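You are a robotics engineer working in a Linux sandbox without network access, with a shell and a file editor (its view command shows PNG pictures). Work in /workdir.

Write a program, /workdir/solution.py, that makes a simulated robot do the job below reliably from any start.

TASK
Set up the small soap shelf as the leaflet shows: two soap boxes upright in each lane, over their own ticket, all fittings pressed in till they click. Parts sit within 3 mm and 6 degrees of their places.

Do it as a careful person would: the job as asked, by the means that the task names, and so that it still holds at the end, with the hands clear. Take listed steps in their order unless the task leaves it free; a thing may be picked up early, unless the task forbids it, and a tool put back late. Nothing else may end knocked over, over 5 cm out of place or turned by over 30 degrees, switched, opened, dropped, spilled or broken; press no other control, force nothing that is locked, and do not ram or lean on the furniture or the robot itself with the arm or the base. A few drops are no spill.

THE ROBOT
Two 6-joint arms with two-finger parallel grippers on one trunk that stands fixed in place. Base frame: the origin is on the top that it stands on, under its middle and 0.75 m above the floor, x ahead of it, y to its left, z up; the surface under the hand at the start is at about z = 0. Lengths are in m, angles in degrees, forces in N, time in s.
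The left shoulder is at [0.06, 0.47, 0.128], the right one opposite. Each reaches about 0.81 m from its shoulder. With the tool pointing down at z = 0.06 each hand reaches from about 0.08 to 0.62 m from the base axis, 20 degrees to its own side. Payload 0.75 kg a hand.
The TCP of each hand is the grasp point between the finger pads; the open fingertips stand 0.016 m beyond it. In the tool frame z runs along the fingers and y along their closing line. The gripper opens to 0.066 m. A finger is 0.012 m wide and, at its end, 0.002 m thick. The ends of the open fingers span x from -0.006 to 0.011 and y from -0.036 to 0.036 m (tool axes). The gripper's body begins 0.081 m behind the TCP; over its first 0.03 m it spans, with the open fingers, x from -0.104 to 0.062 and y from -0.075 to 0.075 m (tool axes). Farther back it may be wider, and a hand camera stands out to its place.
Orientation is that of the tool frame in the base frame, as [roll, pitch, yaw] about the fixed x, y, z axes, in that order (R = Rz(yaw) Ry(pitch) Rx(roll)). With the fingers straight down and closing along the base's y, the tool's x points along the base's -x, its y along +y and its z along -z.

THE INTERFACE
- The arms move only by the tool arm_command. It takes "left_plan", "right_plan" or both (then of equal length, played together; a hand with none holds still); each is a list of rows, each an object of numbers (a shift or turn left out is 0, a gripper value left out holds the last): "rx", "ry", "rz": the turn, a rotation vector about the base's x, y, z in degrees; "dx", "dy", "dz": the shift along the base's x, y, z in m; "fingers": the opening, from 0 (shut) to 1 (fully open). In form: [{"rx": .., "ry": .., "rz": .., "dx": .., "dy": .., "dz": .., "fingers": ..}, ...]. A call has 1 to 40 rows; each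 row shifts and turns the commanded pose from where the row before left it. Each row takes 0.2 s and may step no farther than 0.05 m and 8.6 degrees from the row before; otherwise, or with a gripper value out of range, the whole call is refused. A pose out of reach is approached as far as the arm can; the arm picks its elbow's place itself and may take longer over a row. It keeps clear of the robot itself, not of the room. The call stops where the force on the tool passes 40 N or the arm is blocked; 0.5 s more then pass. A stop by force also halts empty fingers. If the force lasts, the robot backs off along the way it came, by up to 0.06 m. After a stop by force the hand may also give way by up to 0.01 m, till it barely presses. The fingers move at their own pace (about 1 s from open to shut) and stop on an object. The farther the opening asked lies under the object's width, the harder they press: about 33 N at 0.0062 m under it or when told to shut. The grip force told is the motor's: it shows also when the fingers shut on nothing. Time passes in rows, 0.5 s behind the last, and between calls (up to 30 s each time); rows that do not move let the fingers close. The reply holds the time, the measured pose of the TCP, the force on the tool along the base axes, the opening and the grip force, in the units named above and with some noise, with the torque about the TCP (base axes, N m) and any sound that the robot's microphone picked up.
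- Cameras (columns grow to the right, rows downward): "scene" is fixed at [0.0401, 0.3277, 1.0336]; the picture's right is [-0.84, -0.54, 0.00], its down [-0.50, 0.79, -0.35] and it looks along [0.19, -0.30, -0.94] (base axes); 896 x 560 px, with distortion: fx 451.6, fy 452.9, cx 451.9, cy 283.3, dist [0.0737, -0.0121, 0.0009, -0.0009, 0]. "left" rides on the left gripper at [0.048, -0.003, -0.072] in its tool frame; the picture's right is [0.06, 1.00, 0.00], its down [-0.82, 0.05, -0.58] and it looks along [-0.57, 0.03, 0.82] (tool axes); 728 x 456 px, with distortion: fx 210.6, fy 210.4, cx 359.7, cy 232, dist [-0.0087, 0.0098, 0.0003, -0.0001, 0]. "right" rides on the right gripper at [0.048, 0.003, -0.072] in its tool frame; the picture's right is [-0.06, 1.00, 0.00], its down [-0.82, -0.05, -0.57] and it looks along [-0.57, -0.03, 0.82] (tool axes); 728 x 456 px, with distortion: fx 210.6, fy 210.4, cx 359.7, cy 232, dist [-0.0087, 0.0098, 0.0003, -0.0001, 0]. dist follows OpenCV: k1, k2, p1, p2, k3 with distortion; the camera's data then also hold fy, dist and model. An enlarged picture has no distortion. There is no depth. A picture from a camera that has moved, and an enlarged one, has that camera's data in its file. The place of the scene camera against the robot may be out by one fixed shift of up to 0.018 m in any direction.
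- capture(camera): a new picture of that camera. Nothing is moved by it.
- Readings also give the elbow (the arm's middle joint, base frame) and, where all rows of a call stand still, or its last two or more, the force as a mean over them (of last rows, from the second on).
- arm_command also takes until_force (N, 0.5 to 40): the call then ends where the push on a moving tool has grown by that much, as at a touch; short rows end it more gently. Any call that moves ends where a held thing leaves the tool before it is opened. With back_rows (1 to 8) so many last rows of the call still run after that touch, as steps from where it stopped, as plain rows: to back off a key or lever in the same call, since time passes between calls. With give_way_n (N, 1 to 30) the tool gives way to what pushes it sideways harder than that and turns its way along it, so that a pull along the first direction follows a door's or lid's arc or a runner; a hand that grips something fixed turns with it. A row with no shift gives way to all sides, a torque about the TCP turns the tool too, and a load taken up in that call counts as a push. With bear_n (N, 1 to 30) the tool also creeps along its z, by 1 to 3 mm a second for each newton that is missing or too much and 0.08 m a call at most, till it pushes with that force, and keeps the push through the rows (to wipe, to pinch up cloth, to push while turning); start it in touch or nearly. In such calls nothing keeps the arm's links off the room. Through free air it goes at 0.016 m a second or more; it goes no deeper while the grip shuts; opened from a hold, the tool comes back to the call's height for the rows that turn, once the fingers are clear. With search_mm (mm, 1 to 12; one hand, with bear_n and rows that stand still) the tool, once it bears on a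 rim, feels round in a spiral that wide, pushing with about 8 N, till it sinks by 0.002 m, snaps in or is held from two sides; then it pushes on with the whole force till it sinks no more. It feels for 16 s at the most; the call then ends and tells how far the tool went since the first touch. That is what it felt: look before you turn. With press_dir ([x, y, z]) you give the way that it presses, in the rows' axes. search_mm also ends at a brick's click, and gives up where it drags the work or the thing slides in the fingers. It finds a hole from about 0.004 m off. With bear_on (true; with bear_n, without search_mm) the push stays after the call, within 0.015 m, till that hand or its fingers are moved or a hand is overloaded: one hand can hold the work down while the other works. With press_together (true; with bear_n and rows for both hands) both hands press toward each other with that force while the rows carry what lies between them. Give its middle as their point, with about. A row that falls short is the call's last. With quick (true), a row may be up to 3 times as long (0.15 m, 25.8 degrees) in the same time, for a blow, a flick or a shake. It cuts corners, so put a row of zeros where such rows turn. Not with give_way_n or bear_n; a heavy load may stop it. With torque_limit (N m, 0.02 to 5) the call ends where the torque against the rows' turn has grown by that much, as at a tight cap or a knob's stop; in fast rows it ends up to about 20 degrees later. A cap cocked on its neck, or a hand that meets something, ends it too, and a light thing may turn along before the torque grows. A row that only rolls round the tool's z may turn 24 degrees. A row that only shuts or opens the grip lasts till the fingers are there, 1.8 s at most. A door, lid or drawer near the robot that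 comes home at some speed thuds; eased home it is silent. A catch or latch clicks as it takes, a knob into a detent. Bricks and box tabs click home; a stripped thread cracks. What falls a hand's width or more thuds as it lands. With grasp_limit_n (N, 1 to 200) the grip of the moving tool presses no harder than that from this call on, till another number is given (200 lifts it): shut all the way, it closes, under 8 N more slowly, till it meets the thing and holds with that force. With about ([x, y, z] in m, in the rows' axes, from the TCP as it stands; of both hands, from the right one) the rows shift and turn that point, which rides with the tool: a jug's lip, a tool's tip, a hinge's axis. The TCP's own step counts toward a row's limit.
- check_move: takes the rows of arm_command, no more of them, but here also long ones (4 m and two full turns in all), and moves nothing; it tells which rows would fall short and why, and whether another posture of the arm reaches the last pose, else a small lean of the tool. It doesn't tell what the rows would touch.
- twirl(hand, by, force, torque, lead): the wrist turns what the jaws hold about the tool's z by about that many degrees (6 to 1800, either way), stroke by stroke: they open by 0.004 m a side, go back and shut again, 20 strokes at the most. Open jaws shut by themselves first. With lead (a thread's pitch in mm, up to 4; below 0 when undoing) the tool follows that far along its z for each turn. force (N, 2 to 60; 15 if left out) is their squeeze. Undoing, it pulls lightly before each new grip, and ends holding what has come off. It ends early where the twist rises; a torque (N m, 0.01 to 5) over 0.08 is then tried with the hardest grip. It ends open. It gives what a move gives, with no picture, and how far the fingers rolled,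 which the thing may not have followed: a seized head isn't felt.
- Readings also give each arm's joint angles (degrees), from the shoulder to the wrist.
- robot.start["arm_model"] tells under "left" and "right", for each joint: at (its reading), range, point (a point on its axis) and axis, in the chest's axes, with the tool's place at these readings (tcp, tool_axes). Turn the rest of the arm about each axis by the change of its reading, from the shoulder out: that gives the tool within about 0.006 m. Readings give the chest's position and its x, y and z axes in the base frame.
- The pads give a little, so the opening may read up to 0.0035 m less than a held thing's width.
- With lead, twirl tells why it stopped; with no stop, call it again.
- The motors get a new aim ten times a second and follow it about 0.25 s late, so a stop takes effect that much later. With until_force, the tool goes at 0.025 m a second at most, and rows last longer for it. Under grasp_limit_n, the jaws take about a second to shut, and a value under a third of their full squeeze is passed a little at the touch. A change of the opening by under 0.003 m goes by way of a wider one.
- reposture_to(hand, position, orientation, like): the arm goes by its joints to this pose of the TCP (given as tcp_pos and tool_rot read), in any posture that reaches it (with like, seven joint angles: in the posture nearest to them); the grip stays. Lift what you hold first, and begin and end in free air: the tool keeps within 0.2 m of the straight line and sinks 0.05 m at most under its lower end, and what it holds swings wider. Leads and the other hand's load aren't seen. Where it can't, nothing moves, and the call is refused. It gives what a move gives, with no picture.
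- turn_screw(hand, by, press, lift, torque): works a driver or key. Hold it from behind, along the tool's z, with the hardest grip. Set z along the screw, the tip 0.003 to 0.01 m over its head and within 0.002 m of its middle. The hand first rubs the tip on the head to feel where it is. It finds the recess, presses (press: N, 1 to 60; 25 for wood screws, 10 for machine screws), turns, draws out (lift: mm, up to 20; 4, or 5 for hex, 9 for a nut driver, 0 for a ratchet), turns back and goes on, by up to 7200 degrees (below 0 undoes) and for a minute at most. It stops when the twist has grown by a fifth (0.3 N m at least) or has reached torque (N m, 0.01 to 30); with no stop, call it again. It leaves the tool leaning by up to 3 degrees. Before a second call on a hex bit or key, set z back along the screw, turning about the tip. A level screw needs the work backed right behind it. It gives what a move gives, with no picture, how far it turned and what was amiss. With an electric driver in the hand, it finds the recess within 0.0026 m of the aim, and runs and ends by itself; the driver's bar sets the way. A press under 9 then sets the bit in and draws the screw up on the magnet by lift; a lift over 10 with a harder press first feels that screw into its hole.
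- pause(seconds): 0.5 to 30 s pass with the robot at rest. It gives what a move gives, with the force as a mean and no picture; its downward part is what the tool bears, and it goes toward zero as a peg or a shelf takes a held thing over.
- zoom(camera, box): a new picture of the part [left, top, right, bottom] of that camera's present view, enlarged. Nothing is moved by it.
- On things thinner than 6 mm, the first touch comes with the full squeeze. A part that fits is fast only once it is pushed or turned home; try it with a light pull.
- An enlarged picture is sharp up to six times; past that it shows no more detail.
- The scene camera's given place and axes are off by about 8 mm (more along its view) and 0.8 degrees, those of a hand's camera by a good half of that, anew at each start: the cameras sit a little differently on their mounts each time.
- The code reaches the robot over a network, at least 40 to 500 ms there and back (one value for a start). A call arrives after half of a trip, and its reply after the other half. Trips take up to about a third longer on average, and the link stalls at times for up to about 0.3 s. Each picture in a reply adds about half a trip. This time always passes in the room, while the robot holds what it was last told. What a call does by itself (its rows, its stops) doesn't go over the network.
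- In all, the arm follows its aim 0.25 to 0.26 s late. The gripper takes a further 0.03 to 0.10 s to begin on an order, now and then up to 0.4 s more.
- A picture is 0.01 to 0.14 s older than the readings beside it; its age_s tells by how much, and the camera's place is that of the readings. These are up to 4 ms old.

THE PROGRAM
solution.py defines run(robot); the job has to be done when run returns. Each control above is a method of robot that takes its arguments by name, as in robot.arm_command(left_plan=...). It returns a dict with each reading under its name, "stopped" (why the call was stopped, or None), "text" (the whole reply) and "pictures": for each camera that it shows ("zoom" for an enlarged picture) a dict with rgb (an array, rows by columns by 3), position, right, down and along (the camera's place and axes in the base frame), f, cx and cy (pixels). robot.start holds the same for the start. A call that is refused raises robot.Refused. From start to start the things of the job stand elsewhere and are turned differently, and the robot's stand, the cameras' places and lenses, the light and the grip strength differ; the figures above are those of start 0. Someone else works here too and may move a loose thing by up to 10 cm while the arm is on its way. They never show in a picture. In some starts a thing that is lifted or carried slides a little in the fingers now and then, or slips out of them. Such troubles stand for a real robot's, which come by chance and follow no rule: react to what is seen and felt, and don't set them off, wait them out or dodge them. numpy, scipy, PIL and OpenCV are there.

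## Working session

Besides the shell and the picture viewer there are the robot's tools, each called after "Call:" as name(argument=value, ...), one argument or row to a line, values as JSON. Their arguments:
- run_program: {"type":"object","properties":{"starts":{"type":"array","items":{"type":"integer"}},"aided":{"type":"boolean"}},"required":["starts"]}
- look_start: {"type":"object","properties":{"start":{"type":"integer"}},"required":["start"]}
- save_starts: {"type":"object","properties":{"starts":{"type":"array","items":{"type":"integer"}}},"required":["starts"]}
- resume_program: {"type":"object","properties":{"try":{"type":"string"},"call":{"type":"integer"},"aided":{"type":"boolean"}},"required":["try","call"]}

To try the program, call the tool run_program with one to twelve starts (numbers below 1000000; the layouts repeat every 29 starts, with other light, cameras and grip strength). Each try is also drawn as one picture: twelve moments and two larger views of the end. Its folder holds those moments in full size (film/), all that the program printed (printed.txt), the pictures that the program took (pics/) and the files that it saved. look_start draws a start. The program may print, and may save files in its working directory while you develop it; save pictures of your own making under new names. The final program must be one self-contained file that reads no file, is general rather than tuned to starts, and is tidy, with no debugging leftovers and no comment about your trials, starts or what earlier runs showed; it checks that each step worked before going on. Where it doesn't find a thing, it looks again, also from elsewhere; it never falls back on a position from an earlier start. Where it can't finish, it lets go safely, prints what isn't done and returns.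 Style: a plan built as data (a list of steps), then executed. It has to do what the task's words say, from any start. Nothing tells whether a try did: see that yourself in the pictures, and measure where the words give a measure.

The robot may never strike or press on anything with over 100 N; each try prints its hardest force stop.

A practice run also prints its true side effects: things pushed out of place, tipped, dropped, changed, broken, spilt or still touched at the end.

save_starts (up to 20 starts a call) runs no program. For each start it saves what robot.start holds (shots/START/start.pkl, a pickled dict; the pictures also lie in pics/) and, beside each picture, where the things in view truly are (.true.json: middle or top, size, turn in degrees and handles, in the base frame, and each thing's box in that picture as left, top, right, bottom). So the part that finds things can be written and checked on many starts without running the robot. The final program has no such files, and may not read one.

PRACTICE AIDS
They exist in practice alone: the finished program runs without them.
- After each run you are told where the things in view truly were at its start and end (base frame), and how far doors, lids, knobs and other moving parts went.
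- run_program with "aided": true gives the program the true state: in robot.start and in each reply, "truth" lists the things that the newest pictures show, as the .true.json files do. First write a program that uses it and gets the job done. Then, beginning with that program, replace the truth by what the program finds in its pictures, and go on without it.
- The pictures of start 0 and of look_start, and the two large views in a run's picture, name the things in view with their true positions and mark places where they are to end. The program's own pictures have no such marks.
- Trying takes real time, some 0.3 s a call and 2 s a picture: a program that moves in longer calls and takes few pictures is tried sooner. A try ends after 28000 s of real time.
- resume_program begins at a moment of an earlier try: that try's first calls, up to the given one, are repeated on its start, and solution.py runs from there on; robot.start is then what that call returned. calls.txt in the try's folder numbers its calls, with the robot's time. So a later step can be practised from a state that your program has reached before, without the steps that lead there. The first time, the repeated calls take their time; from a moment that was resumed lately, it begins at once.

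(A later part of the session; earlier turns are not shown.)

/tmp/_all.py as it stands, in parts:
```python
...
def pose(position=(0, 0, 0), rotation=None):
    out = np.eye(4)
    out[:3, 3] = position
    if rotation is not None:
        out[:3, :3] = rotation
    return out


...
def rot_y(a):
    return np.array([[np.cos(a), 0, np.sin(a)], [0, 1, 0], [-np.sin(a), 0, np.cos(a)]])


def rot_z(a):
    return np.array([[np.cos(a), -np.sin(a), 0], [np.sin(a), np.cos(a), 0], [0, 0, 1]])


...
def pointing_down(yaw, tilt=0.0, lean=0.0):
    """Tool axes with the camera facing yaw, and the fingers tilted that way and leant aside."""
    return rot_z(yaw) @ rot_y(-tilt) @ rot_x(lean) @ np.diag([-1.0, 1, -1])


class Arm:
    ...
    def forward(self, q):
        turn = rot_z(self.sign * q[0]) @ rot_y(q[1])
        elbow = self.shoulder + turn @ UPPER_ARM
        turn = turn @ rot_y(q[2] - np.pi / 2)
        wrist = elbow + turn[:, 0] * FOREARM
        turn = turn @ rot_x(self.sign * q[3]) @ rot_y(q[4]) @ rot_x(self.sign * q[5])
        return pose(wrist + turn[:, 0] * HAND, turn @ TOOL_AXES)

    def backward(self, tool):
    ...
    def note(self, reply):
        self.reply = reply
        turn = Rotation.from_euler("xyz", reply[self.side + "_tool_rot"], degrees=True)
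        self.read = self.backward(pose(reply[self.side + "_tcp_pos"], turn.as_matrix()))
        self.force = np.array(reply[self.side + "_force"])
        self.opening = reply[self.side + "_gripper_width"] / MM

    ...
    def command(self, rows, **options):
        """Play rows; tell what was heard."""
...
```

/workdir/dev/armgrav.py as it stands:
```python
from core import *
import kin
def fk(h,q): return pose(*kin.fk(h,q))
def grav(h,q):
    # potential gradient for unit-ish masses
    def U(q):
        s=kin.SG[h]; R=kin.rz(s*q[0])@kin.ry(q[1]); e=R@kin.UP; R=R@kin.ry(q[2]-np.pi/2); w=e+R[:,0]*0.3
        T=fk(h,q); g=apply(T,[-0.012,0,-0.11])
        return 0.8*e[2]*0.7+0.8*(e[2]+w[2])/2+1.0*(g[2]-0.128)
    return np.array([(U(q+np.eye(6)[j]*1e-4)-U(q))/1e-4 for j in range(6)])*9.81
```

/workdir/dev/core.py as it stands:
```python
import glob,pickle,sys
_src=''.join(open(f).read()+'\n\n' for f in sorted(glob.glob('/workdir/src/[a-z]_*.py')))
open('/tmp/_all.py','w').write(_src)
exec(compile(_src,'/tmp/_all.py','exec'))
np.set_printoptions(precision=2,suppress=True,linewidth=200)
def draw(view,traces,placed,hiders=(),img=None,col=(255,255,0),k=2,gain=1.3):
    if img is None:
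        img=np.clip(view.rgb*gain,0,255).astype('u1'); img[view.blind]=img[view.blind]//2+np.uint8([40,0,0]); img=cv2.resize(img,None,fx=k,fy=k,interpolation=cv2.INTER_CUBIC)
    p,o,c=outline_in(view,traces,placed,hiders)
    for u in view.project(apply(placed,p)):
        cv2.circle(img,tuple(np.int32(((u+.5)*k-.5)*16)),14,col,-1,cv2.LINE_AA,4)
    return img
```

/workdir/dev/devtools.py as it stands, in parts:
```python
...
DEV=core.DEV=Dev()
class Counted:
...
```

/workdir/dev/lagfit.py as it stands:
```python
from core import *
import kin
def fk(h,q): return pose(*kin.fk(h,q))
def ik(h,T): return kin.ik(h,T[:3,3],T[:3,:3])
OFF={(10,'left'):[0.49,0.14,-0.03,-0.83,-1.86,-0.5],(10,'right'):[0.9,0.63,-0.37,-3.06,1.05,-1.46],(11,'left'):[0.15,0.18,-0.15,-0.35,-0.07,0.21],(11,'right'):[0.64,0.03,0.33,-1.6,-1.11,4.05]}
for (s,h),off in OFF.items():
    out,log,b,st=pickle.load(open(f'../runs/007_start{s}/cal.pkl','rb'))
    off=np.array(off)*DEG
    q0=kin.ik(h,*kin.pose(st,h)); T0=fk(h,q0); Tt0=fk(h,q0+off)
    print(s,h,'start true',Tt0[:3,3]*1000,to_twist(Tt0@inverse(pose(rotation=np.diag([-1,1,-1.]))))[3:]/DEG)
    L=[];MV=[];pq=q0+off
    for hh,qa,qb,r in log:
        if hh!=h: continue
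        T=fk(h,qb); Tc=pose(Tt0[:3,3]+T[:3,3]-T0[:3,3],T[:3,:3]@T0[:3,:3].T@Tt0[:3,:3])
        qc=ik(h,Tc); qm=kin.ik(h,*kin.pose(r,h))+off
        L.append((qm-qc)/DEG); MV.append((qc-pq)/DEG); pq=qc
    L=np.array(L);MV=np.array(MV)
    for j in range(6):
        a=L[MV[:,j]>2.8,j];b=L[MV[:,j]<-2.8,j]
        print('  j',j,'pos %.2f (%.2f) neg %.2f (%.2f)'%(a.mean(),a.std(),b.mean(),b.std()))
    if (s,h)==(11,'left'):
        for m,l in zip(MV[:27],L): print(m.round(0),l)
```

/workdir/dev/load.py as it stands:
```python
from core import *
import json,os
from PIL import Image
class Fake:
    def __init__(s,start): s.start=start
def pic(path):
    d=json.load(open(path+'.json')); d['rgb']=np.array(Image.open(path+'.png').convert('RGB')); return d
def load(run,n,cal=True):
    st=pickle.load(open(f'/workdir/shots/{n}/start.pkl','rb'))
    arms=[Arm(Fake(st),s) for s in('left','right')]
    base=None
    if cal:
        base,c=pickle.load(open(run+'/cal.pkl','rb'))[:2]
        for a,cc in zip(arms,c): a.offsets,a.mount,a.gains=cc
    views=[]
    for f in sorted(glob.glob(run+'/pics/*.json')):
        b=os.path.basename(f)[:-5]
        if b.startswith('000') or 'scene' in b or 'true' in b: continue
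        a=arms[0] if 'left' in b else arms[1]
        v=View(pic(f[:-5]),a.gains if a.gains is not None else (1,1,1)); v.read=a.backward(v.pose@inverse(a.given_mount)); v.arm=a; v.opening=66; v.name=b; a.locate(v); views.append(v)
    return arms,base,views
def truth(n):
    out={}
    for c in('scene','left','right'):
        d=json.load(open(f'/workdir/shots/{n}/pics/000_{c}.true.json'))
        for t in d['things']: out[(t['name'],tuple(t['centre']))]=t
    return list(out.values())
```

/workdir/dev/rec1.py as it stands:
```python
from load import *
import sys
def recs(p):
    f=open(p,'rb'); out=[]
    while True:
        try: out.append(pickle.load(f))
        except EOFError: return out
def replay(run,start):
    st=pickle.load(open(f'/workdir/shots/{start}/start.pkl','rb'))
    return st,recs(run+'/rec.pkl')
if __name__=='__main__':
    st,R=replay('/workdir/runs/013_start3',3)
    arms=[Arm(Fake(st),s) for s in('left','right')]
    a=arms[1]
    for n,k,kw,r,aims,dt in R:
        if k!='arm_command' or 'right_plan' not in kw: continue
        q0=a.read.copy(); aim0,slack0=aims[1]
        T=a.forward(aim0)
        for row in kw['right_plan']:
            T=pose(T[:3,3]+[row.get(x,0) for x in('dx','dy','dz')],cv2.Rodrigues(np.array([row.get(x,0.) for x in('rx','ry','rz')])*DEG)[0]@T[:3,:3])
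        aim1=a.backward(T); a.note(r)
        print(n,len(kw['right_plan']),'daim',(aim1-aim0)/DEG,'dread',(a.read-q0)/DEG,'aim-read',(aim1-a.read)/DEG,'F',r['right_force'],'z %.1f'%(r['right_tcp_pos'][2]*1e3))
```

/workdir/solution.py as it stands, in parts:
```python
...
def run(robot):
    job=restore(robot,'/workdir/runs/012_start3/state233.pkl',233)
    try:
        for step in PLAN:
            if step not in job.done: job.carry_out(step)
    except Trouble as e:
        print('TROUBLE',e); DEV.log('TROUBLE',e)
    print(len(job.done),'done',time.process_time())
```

```bash
cd /workdir; cat runs/012_start3/log.txt; cat dev/lagfit2.py
```

```text
things [('lavender ticket', '[426.6 262.2 15.5]', np.True_), ('lavender box', '[407.1 -162.2 26.0]', np.True_), ('lavender box', '[596.2 -251.9 26.0]', np.True_), ('olive box', '[405.3 -353.4 26.0]', np.True_), ('orange box', '[223.2 -1.5 26.0]', np.True_), ('orange ticket', '[517.3 274.5 15.5]', np.True_), ('orange box', '[307.1 -298.5 26.0]', np.True_), ('divider', '[214.8 203.6 23.0]', np.True_), ('divider', '[252.7 349.0 23.0]', np.True_), ('divider', '[240.3 474.4 23.0]', np.True_), ('back stop', '[336.9 427.4 28.0]', np.True_), ('back stop', '[548.9 408.3 28.0]', np.True_), ('back stop', '[591.7 315.5 28.0]', np.True_), ('front fence', '[488.3 538.0 13.5]', np.True_), ('front fence', '[498.8 145.2 13.5]', np.True_), ('front fence', '[629.0 513.4 13.5]', np.True_), ('divider', '[404.8 545.0 23.0]', np.True_), ('flag', '[521.4 -245.4 52.3]', np.True_), ('olive box', '[103.0 -172.8 26.0]', np.True_), ('olive ticket', '[505.9 -2.4 15.5]', np.True_)] wanting []
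#1 call 81 t=115 the divider at -126, 14 mm on the base left final from [214.8 203.6 23.0] tips (0, 0, 18) slant 0/0
  seen 0.99 226 [-0.8 1.2 0.1 0.3 -0.1 -0.5]
    at [-1.7 -1.0 -3.3] [-0.3 0.8 -0.3] F [1.1 -0.5 1.6] 
    at [0.2 -1.0 -0.2] [-0.2 -0.0 0.2] F [0.8 0.4 2.3] 
    at [0.3 -0.7 -0.1] [-0.2 0.0 -0.7] F [1.6 0.6 2.8] 
  gripped 2.0 of 3 F 27.8
  held 0.77 90 [0.0 0.6 1.2 0.2 -0.6 -0.4] open 2.0
  base 0.81 279 [0.4 -0.6 -0.5 -0.2 0.1 0.0]
    at [0.9 -0.2 -1.2] [-0.1 -0.2 0.0] F [0.3 0.5 2.7] 
    at [0.5 1.4 0.6] [0.1 -0.2 -0.0] F [1.2 1.5 2.3] 
    at [0.9 0.4 5.7] [0.0 -0.3 0.1] F [0.8 -0.7 7.9] 
    at [-0.1 -0.9 1.5] [-0.2 -0.1 0.3] F [1.8 1.9 11.0] 
    >> call 101  : snap
    at [0.4 -0.6 0.3] [-0.1 -0.1 0.3] F [4.8 3.7 16.3] snap
  check 1.00 229 [0.4 -0.5 -0.3 -0.3 0.1 0.2]
#2 call 106 t=204 the divider at -42, 14 mm on the base left final from [240.3 474.4 23.0] tips (0, 0, 18) slant 0/0
  seen 1.00 227 [-1.6 -2.8 -0.4 0.3 -0.2 -1.0]
    at [0.6 -0.8 0.5] [-0.1 0.2 -0.3] F [-0.2 -0.1 2.0] 
    at [0.3 -0.4 -0.3] [0.0 -0.1 0.6] F [-0.2 0.8 2.0] 
    at [-0.5 -0.6 -0.8] [0.1 -0.1 -0.3] F [0.2 0.3 2.8] 
  gripped 2.0 of 3 F 28.3
  held 0.72 84 [-0.1 0.1 1.3 -0.2 -0.3 -0.0] open 2.0
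  base 0.76 269 [0.2 -0.3 -0.5 -0.1 0.1 0.0]
    at [0.9 -0.2 -0.7] [-0.0 0.3 -0.4] F [0.6 1.0 2.0] 
    at [-0.8 0.2 -1.0] [0.3 -0.1 -0.1] F [1.0 1.5 1.9] 
    at [0.1 0.2 5.3] [0.1 -0.4 0.5] F [-1.3 -2.1 8.2] 
    at [0.5 -1.1 3.0] [-0.2 -0.5 0.4] F [-1.8 -4.3 11.4] 
    at [0.5 -1.5 2.7] [-0.3 -0.5 0.4] F [-1.1 -1.6 15.4] 
    >> call 122  : snap
    at [0.5 -0.9 0.1] [-0.2 -0.4 0.4] F [5.4 2.8 15.8] snap
  check 0.99 227 [0.5 -0.1 -0.5 0.1 0.2 0.3]
#3 call 127 t=231 the divider at 42, 14 mm on the base left final from [252.7 349.0 23.0] tips (0, 0, 18) slant 0/0
  seen 1.00 206 [-1.0 0.2 -0.7 -0.2 -0.3 -0.6]
    at [-1.5 0.4 -3.3] [-0.7 0.4 -0.3] F [0.5 0.1 2.2] 
    at [0.4 -1.2 0.2] [-0.2 0.1 0.3] F [-0.3 0.6 2.1] 
    at [0.3 -0.0 0.3] [0.4 -0.2 -0.0] F [0.1 -0.0 2.6] 
  gripped 2.0 of 3 F 27.7
  held 0.79 92 [0.1 -0.3 1.7 -0.2 0.5 0.0] open 2.0
  base 0.71 172 [0.1 -0.3 0.2 -0.0 -0.0 0.1]
    at [-0.4 -0.4 2.8] [0.1 -0.2 -0.5] F [-9.0 -5.5 -1.1] 
    at [1.0 0.6 0.1] [0.2 -0.1 -0.2] F [1.7 0.9 1.8] 
    >> call 141  : snap
    at [0.8 -0.5 0.4] [-0.1 -0.0 -0.3] F [1.3 3.2 7.3] snap
  check 1.00 236 [0.4 -0.1 -0.6 -0.1 0.1 -0.1]
#4 call 146 t=258 the divider at 126, 14 mm on the base left final from [404.8 545.0 23.0] tips (0, -15, 18) slant 30/30
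  seen 0.99 227 [0.5 -1.1 0.1 -0.0 0.3 -0.3]
    at [-0.6 0.3 1.3] [-0.1 -0.1 -0.1] F [0.6 0.7 2.8] 
    at [0.3 0.6 -0.9] [0.1 0.1 0.3] F [0.2 1.2 1.6] 
    at [0.8 0.3 -0.9] [0.0 0.0 -0.1] F [1.0 1.8 2.5] 
  gripped 2.0 of 3 F 28.3
  held 0.93 106 [-0.2 -0.5 1.3 -2.1 0.1 -0.2] open 2.0
  base 0.88 111 [-0.2 -0.6 -1.2 -0.2 -0.0 0.1]
    at [-1.4 0.7 -0.5] [-0.2 0.1 0.0] F [-9.1 -2.3 -1.0] 
    at [0.4 1.1 0.5] [0.3 -0.4 -0.0] F [3.6 0.9 2.0] 
    at [0.6 0.3 5.5] [-0.0 -0.4 0.1] F [0.3 -1.5 4.7] 
    at [0.6 0.6 4.3] [-0.4 -0.6 0.3] F [-3.5 -1.0 9.9] 
    >> call 162  : snap
    at [1.2 0.4 3.8] [-0.7 -0.9 0.2] F [7.7 4.4 12.6] snap
  check 0.99 229 [0.3 -0.6 -0.1 -0.0 0.2 0.2]
#5 call 167 t=288 the front fence at -84, -36 mm on the base left final from [498.8 145.2 13.5] tips (0, 0, 11) slant 0/0
  seen 0.90 113 [0.3 -0.2 -1.3 0.2 -0.2 -0.0]
    at [0.7 0.7 0.2] [0.1 0.0 0.3] F [1.8 2.4 1.8] 
    at [0.3 0.3 0.4] [0.2 -0.1 -0.3] F [1.6 2.0 2.8] 
    at [-0.2 0.0 1.6] [-0.0 -0.1 -0.1] F [2.0 2.1 1.6] 
  gripped 2.0 of 3 F 27.8
  held 0.86 60 [-1.6 0.4 -2.4 0.2 3.5 0.3] open 2.0
  base 0.86 131 [0.2 -0.8 -0.9 -0.2 -0.0 -0.0]
    at [-1.7 1.8 -1.5] [0.3 0.0 -0.3] F [-0.6 -0.4 2.2] 
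    at [0.8 1.3 0.1] [0.2 0.1 0.3] F [0.8 1.4 1.9] 
    at [0.9 -0.0 1.6] [0.3 0.0 0.2] F [2.6 0.6 2.7] 
    at [0.8 -0.3 -1.0] [0.3 -0.1 0.2] F [1.7 2.5 10.3] 
    >> call 185  : snap
    at [0.7 0.1 -1.7] [0.2 -0.1 0.2] F [1.5 2.6 14.3] snap
  check 0.77 94 [-0.3 -0.6 0.1 -0.1 -0.0 0.1]
#6 call 190 t=318 the front fence at 0, -36 mm on the base left final from [629.0 513.4 13.5] tips (0, 0, 11) slant 0/0
  seen 0.85 105 [-1.5 -1.1 0.4 -0.2 -0.0 0.3]
    at [0.4 -0.7 -2.4] [-0.2 -0.0 0.3] F [0.8 4.6 2.1] 
    at [0.3 -1.4 -1.3] [-0.4 -0.3 -0.1] F [0.6 -10.1 -1.4] 
    at [-2.1 1.0 4.3] [0.2 0.3 0.2] F [0.3 2.4 2.2] 
  gripped 2.0 of 3 F 28.1
  held 0.94 66 [-1.2 0.4 -4.5 0.4 1.6 0.4] open 2.0
  base 0.70 107 [0.3 -0.4 -0.3 -0.1 -0.0 -0.0]
    at [-0.8 -0.5 0.3] [-0.0 -0.1 0.2] F [-0.3 0.1 1.6] 
    at [0.7 0.5 0.7] [-0.0 -0.2 0.1] F [1.9 0.8 1.9] 
    at [1.0 0.5 2.0] [-0.1 -0.1 -0.2] F [3.1 1.2 5.0] 
    >> call 204  : snap
    at [1.1 -0.1 -2.3] [0.0 -0.1 -0.3] F [5.1 2.6 10.3] snap
  check 0.77 95 [0.3 -0.3 -0.1 -0.1 0.0 -0.4]
#7 call 209 t=346 the front fence at 84, -36 mm on the base left final from [488.3 538.0 13.5] tips (0, 0, 11) slant 5/5
  seen 0.83 103 [0.1 -0.1 -0.2 0.0 0.0 0.1]
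    at [-1.5 1.0 0.6] [0.4 0.0 -0.4] F [0.1 0.4 1.3] 
    at [-0.4 0.7 -0.3] [-0.1 -0.1 0.2] F [-0.4 1.1 1.8] 
    at [1.1 -0.1 0.2] [-0.1 -0.0 0.2] F [-0.5 0.8 3.2] 
  gripped 2.0 of 3 F 28.1
  held 0.84 58 [1.2 -0.3 -3.4 -0.1 -2.3 0.2] open 2.0
  base 0.78 119 [0.6 -0.2 -0.4 -0.1 -0.1 0.0]
    at [-0.7 1.4 -0.1] [0.4 -0.2 0.3] F [0.9 1.2 0.9] 
    at [-0.2 -0.3 2.2] [-0.1 -0.1 -0.0] F [3.2 1.8 2.7] 
    at [0.5 -0.5 2.5] [-0.1 -0.3 -0.2] F [4.4 2.5 3.7] 
    at [0.9 -0.7 -1.1] [-0.2 -0.2 -0.1] F [-4.1 -1.6 2.2] 
    >> call 228  : snap
    at [1.2 -0.2 -2.3] [-0.2 -0.4 -0.3] F [-1.6 -0.3 3.2] snap
  check 0.72 98 [-0.4 -0.2 0.6 -0.2 0.0 -0.1]
#8 call 233 t=176 the lavender box at -84, -18 mm on the base right final from [407.1 -162.2 26.0] tips (12, 0, 38) slant 30/30
  seen 0.98 139 [-0.3 2.1 -1.7 0.0 -0.1 -0.1]
    at [0.7 -1.4 1.4] [0.2 0.3 0.0] F [-1.3 -0.1 2.3] 
    at [0.0 0.4 -0.1] [-0.1 -0.4 0.1] F [-0.9 -0.1 1.7] 
    at [0.4 0.3 0.2] [-0.0 -0.0 -0.4] F [-1.1 -0.2 2.3] 
  gripped 29.3 of 30 F 28.0
  held 1.00 100 [0.5 0.2 1.0 -0.3 -1.0 0.3] open 29.3
  base 0.87 172 [-0.8 1.5 -0.3 0.3 0.1 -0.0]
    at [1.2 0.2 6.4] [0.7 0.6 0.1] F [7.6 -4.1 -2.9] 
TROUBLE something is in the way of the hand
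exec(open('lagfit.py').read().split('for (s,h)')[0])
from armgrav import grav
for (s,h),off0 in OFF.items():
    out,log,b,st=pickle.load(open(f'../runs/007_start{s}/cal.pkl','rb'))
    log=[l for l in log if l[0]==h]
    q0=kin.ik(h,*kin.pose(st,h)); T0=fk(h,q0)
    QM=np.array([kin.ik(h,*kin.pose(l[3],h)) for l in log]); MV=np.array([l[2]-l[1] for l in log])/DEG; TS=[fk(h,l[2]) for l in log]
    G=np.array([grav(h,q) for q in QM])
    big=np.abs(MV)>2.8
    for hyp in(0,1):
        off=np.array(off0)*DEG*hyp; Tt0=fk(h,q0+off)
        def lag(p):
            S=Tt0@from_twist(p[:6]*[MM,MM,MM,DEG,DEG,DEG])
            QC=np.array([ik(h,pose(S[:3,3]+T[:3,3]-T0[:3,3],T[:3,:3]@T0[:3,:3].T@S[:3,:3])) for T in TS])
            return (QM+off-QC)/DEG
        def res(p,full=False):
            r=lag(p)-p[6:12]+p[12:18]*np.sign(MV)-p[18:24]*G
            return r if full else np.r_[r[big],p*0.02]
        p=least_squares(res,np.zeros(24)).x; r=res(p,True)
        print(s,h,hyp,'rms',np.array([r[big[:,j],j].std() for j in range(6)]),'init',p[:6],'\n    bias',p[6:12],'fr',p[12:18],'g',p[18:])
        if hyp==0: print('    cmd0',(T0@from_twist(p[:6]*[MM,MM,MM,DEG,DEG,DEG]))[:3].ravel())
```

```bash
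cd /workdir/dev; cat > rec2.py <<'EOF'
from rec1 import *
def series(run,start,side,calls=None):
    st,R=replay(run,start)
    a=Arm(Fake(st),side); T=a.forward(a.aim); out=[]; q0=a.read.copy(); t0=0
    for n,k,kw,r,aims,dt in R:
        if k!='arm_command': continue
        rows=kw.get(side+'_plan',[]); path=[a.backward(T)]
        for row in rows:
            T=pose(T[:3,3]+[row.get(x,0) for x in('dx','dy','dz')],cv2.Rodrigues(np.array([row.get(x,0.) for x in('rx','ry','rz')])*DEG)[0]@T[:3,:3])
            path.append(a.backward(T))
        a.note(r)
        out.append(dict(n=n,rows=len(rows),path=np.array(path),read=a.read.copy(),t=r['t'],F=a.force,stop=r['stopped'],w=a.opening,M=r[side+'_moment']))
    return a,out
if __name__=='__main__':
    a,S=series('/workdir/runs/012_start3',3,sys.argv[1])
    last=None
    for s in S:
        if last is not None and (s['rows'] or last['rows']):
            print(s['n'],s['rows'],'%.1f'%(s['t']-last['t']),'daim',(s['path'][-1]-s['path'][0])/DEG,'dread',(s['read']-last['read'])/DEG,'err',(s['path'][-1]-s['read']-a.lag(s['read'],0))/DEG)
        last=s
EOF
python3 rec2.py left | sed -n '20,150p' | cut -c1-190
```

```text
Traceback (most recent call last):
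  File "/workdir/dev/rec2.py", line 15, in <module>
    a,S=series('/workdir/runs/012_start3',3,sys.argv[1])
        ~~~~~~^^^^^^^^^^^^^^^^^^^^^^^^^^^^^^^^^^^^^^^^^^
  File "/workdir/dev/rec2.py", line 3, in series
    st,R=replay(run,start)
         ~~~~~~^^^^^^^^^^^
  File "/workdir/dev/rec1.py", line 10, in replay
    return st,recs(run+'/rec.pkl')
              ~~~~^^^^^^^^^^^^^^^^
  File "/workdir/dev/rec1.py", line 4, in recs
    f=open(p,'rb'); out=[]
FileNotFoundError: [Errno 2] No such file or directory: '/workdir/runs/012_start3/rec.pkl'
```

```bash
cd /workdir; ls runs/012_start3 | head -40; sed -n '1,12p;100,106p' runs/012_start3/calls.txt | cut -c1-300; cat dev/lagfit.py; ls runs/007_start10 runs/009_start7 | head -40
```

```text
calls.txt
film
film.png
log.txt
pics
printed.txt
solution.py
state106.pkl
state127.pkl
state146.pkl
state167.pkl
state190.pkl
state209.pkl
state233.pkl
state81.pkl
v01a.jpg
v01b.jpg
v01c.jpg
v02a.jpg
v02b.jpg
v02c.jpg
v03a.jpg
v03b.jpg
v03c.jpg
v04a.jpg
v04b.jpg
v04c.jpg
v05a.jpg
v05b.jpg
v05c.jpg
v06a.jpg
v06b.jpg
v06c.jpg
v07a.jpg
v07b.jpg
v07c.jpg
v08a.jpg
v08b.jpg
1 1.8 s arm_command
2 4.4 s arm_command
3 7.2 s arm_command
4 7.3 s capture
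5 9.6 s arm_command
6 9.7 s capture
7 11.4 s arm_command
8 11.5 s capture
9 13.1 s arm_command
10 13.1 s capture
11 15.8 s arm_command
12 15.9 s capture
100 197.1 s arm_command
101 198.1 s arm_command
102 198.9 s arm_command
103 199.9 s arm_command
104 202.1 s arm_command
105 203.5 s arm_command
106 203.5 s capture
from core import *
import kin
def fk(h,q): return pose(*kin.fk(h,q))
def ik(h,T): return kin.ik(h,T[:3,3],T[:3,:3])
OFF={(10,'left'):[0.49,0.14,-0.03,-0.83,-1.86,-0.5],(10,'right'):[0.9,0.63,-0.37,-3.06,1.05,-1.46],(11,'left'):[0.15,0.18,-0.15,-0.35,-0.07,0.21],(11,'right'):[0.64,0.03,0.33,-1.6,-1.11,4.05]}
for (s,h),off in OFF.items():
    out,log,b,st=pickle.load(open(f'../runs/007_start{s}/cal.pkl','rb'))
    off=np.array(off)*DEG
    q0=kin.ik(h,*kin.pose(st,h)); T0=fk(h,q0); Tt0=fk(h,q0+off)
    print(s,h,'start true',Tt0[:3,3]*1000,to_twist(Tt0@inverse(pose(rotation=np.diag([-1,1,-1.]))))[3:]/DEG)
    L=[];MV=[];pq=q0+off
    for hh,qa,qb,r in log:
        if hh!=h: continue
        T=fk(h,qb); Tc=pose(Tt0[:3,3]+T[:3,3]-T0[:3,3],T[:3,:3]@T0[:3,:3].T@Tt0[:3,:3])
        qc=ik(h,Tc); qm=kin.ik(h,*kin.pose(r,h))+off
        L.append((qm-qc)/DEG); MV.append((qc-pq)/DEG); pq=qc
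    L=np.array(L);MV=np.array(MV)
    for j in range(6):
        a=L[MV[:,j]>2.8,j];b=L[MV[:,j]<-2.8,j]
        print('  j',j,'pos %.2f (%.2f) neg %.2f (%.2f)'%(a.mean(),a.std(),b.mean(),b.std()))
    if (s,h)==(11,'left'):
        for m,l in zip(MV[:27],L): print(m.round(0),l)
runs/007_start10:
cal.pkl
calls.txt
film
film.png
pics
printed.txt
solution.py

runs/009_start7:
calls.txt
film
film.png
pics
printed.txt
solution.py
steps.pkl
```

```bash
cd /workdir; cat > solution.py <<'EOF'
import sys; sys.path.insert(0,'/workdir/dev')
from devtools import *
def run(robot):
    job=Job(Counted(robot)); DEV.job=job; rng=np.random.default_rng(1)
    for arm in job.arms: arm.go([PARKED],touching=True)
    for arm in job.arms:
        for waist,radius,tilt in ((10,0.3,0),(30,0.45,0),(25,0.55,10),(25,0.62,25)):
            facing=rot_z(arm.sign*waist*DEG)
            T=pose(arm.shoulder*(1,1,0)+facing@(radius,0,0.15),facing@rot_y(-tilt*DEG)@pointing_down(0))
            def to(T,pace):
                aim=arm.backward(T); arm.command(arm.rows([aim],pace)); arm.aim=aim
                arm.robot.pause(seconds=0.5)
            to(T,0.04); arm.robot.pause(seconds=1); arm.robot.pause(seconds=5)
            for k in range(14):
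                s=rng.choice([2,5,12])*MM
                to(pose(T[:3,3]+rng.uniform(-1,1,3)*s,cv2.Rodrigues(rng.uniform(-1,1,3)*s*1.5)[0]@T[:3,:3]),0.015)
        arm.command(arm.rows([PARKED],0.04)); arm.aim=PARKED
EOF
```

```text
(no output)
```

Call:
run_program(
  starts=[3],
)

```text
start 3: the program crashed; ended at 131 s after 109 calls; force stops 1, the hardest at 40 N; side effects: lanes leaflet is still touched; picture: runs/014_start3/film.png
truly, at the start (base frame, m): slotted shelf base middle [0.378, 0.05, 0.011], turned -90.0 degrees; lavender soap box middle [0.594, -0.257, 0.026], turned 88.0 degrees; lavender soap box middle [0.405, -0.165, 0.026], turned -42.0 degrees; olive soap box middle [0.404, -0.355, 0.026], turned -1.0 degrees; olive soap box middle [0.101, -0.174, 0.026], turned 101.0 degrees; orange soap box middle [0.303, -0.302, 0.026], turned -59.0 degrees; orange soap box middle [0.222, -0.002, 0.026], turned -173.0 degrees; lane divider middle [0.216, 0.204, 0.023], turned 46.0 degrees; lane divider middle [0.258, 0.347, 0.023], turned -31.0 degrees; lane divider middle [0.25, 0.471, 0.023], turned -114.0 degrees; lane divider middle [0.413, 0.541, 0.023], turned -1.0 degrees; front fence middle [0.5, 0.141, 0.014], turned 71.0 degrees; back stop middle [0.595, 0.309, 0.028], turned -131.0 degrees; lavender price ticket middle [0.43, 0.258, 0.016], turned -141.0 degrees; front fence middle [0.637, 0.506, 0.014], turned 107.0 degrees; back stop middle [0.555, 0.402, 0.028], turned -117.0 degrees
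truly, at the end (base frame, m): slotted shelf base middle [0.378, 0.05, 0.011], turned -90.0 degrees; lavender soap box middle [0.594, -0.257, 0.026], turned 88.0 degrees; lavender soap box middle [0.405, -0.165, 0.026], turned -42.0 degrees; olive soap box middle [0.404, -0.355, 0.026], turned -1.0 degrees; olive soap box middle [0.101, -0.174, 0.026], turned 101.0 degrees; orange soap box middle [0.303, -0.302, 0.026], turned -59.0 degrees; orange soap box middle [0.222, -0.002, 0.026], turned -173.0 degrees; lane divider middle [0.216, 0.204, 0.023], turned 46.0 degrees; lane divider middle [0.258, 0.347, 0.023], turned -31.0 degrees; lane divider middle [0.25, 0.471, 0.023], turned -114.0 degrees; lane divider middle [0.413, 0.541, 0.023], turned -1.0 degrees; front fence middle [0.5, 0.141, 0.014], turned 71.0 degrees; back stop middle [0.595, 0.309, 0.028], turned -131.0 degrees; lavender price ticket middle [0.43, 0.258, 0.016], turned -141.0 degrees; front fence middle [0.637, 0.506, 0.014], turned 107.0 degrees; back stop middle [0.555, 0.402, 0.028], turned -117.0 degrees
Traceback (most recent call last):
  File "solution.py", line 16, in run
    to(pose(T[:3,3]+rng.uniform(-1,1,3)*s,cv2.Rodrigues(rng.uniform(-1,1,3)*s*1.5)[0]@T[:3,:3]),0.015)
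    ~~^^^^^^^^^^^^^^^^^^^^^^^^^^^^^^^^^^^^^^^^^^^^^^^^^^^^^^^^^^^^^^^^^^^^^^^^^^^^^^^^^^^^^^^^^^^^^^^^
  File "solution.py", line 11, in to
    aim=arm.backward(T); arm.command(arm.rows([aim],pace)); arm.aim=aim
                         ~~~~~~~~~~~^^^^^^^^^^^^^^^^^^^^^^
  File "/tmp/_all.py", line 837, in command
    raise Trouble(f"the {self.side} arm stopped: {self.reply['stopped']}")
core.Trouble: the left arm stopped: stopped in row 1 (left hand): the force on the tool passed its limit at 40 N (the readings are from after the stop); the commanded pose is now the measured one
```

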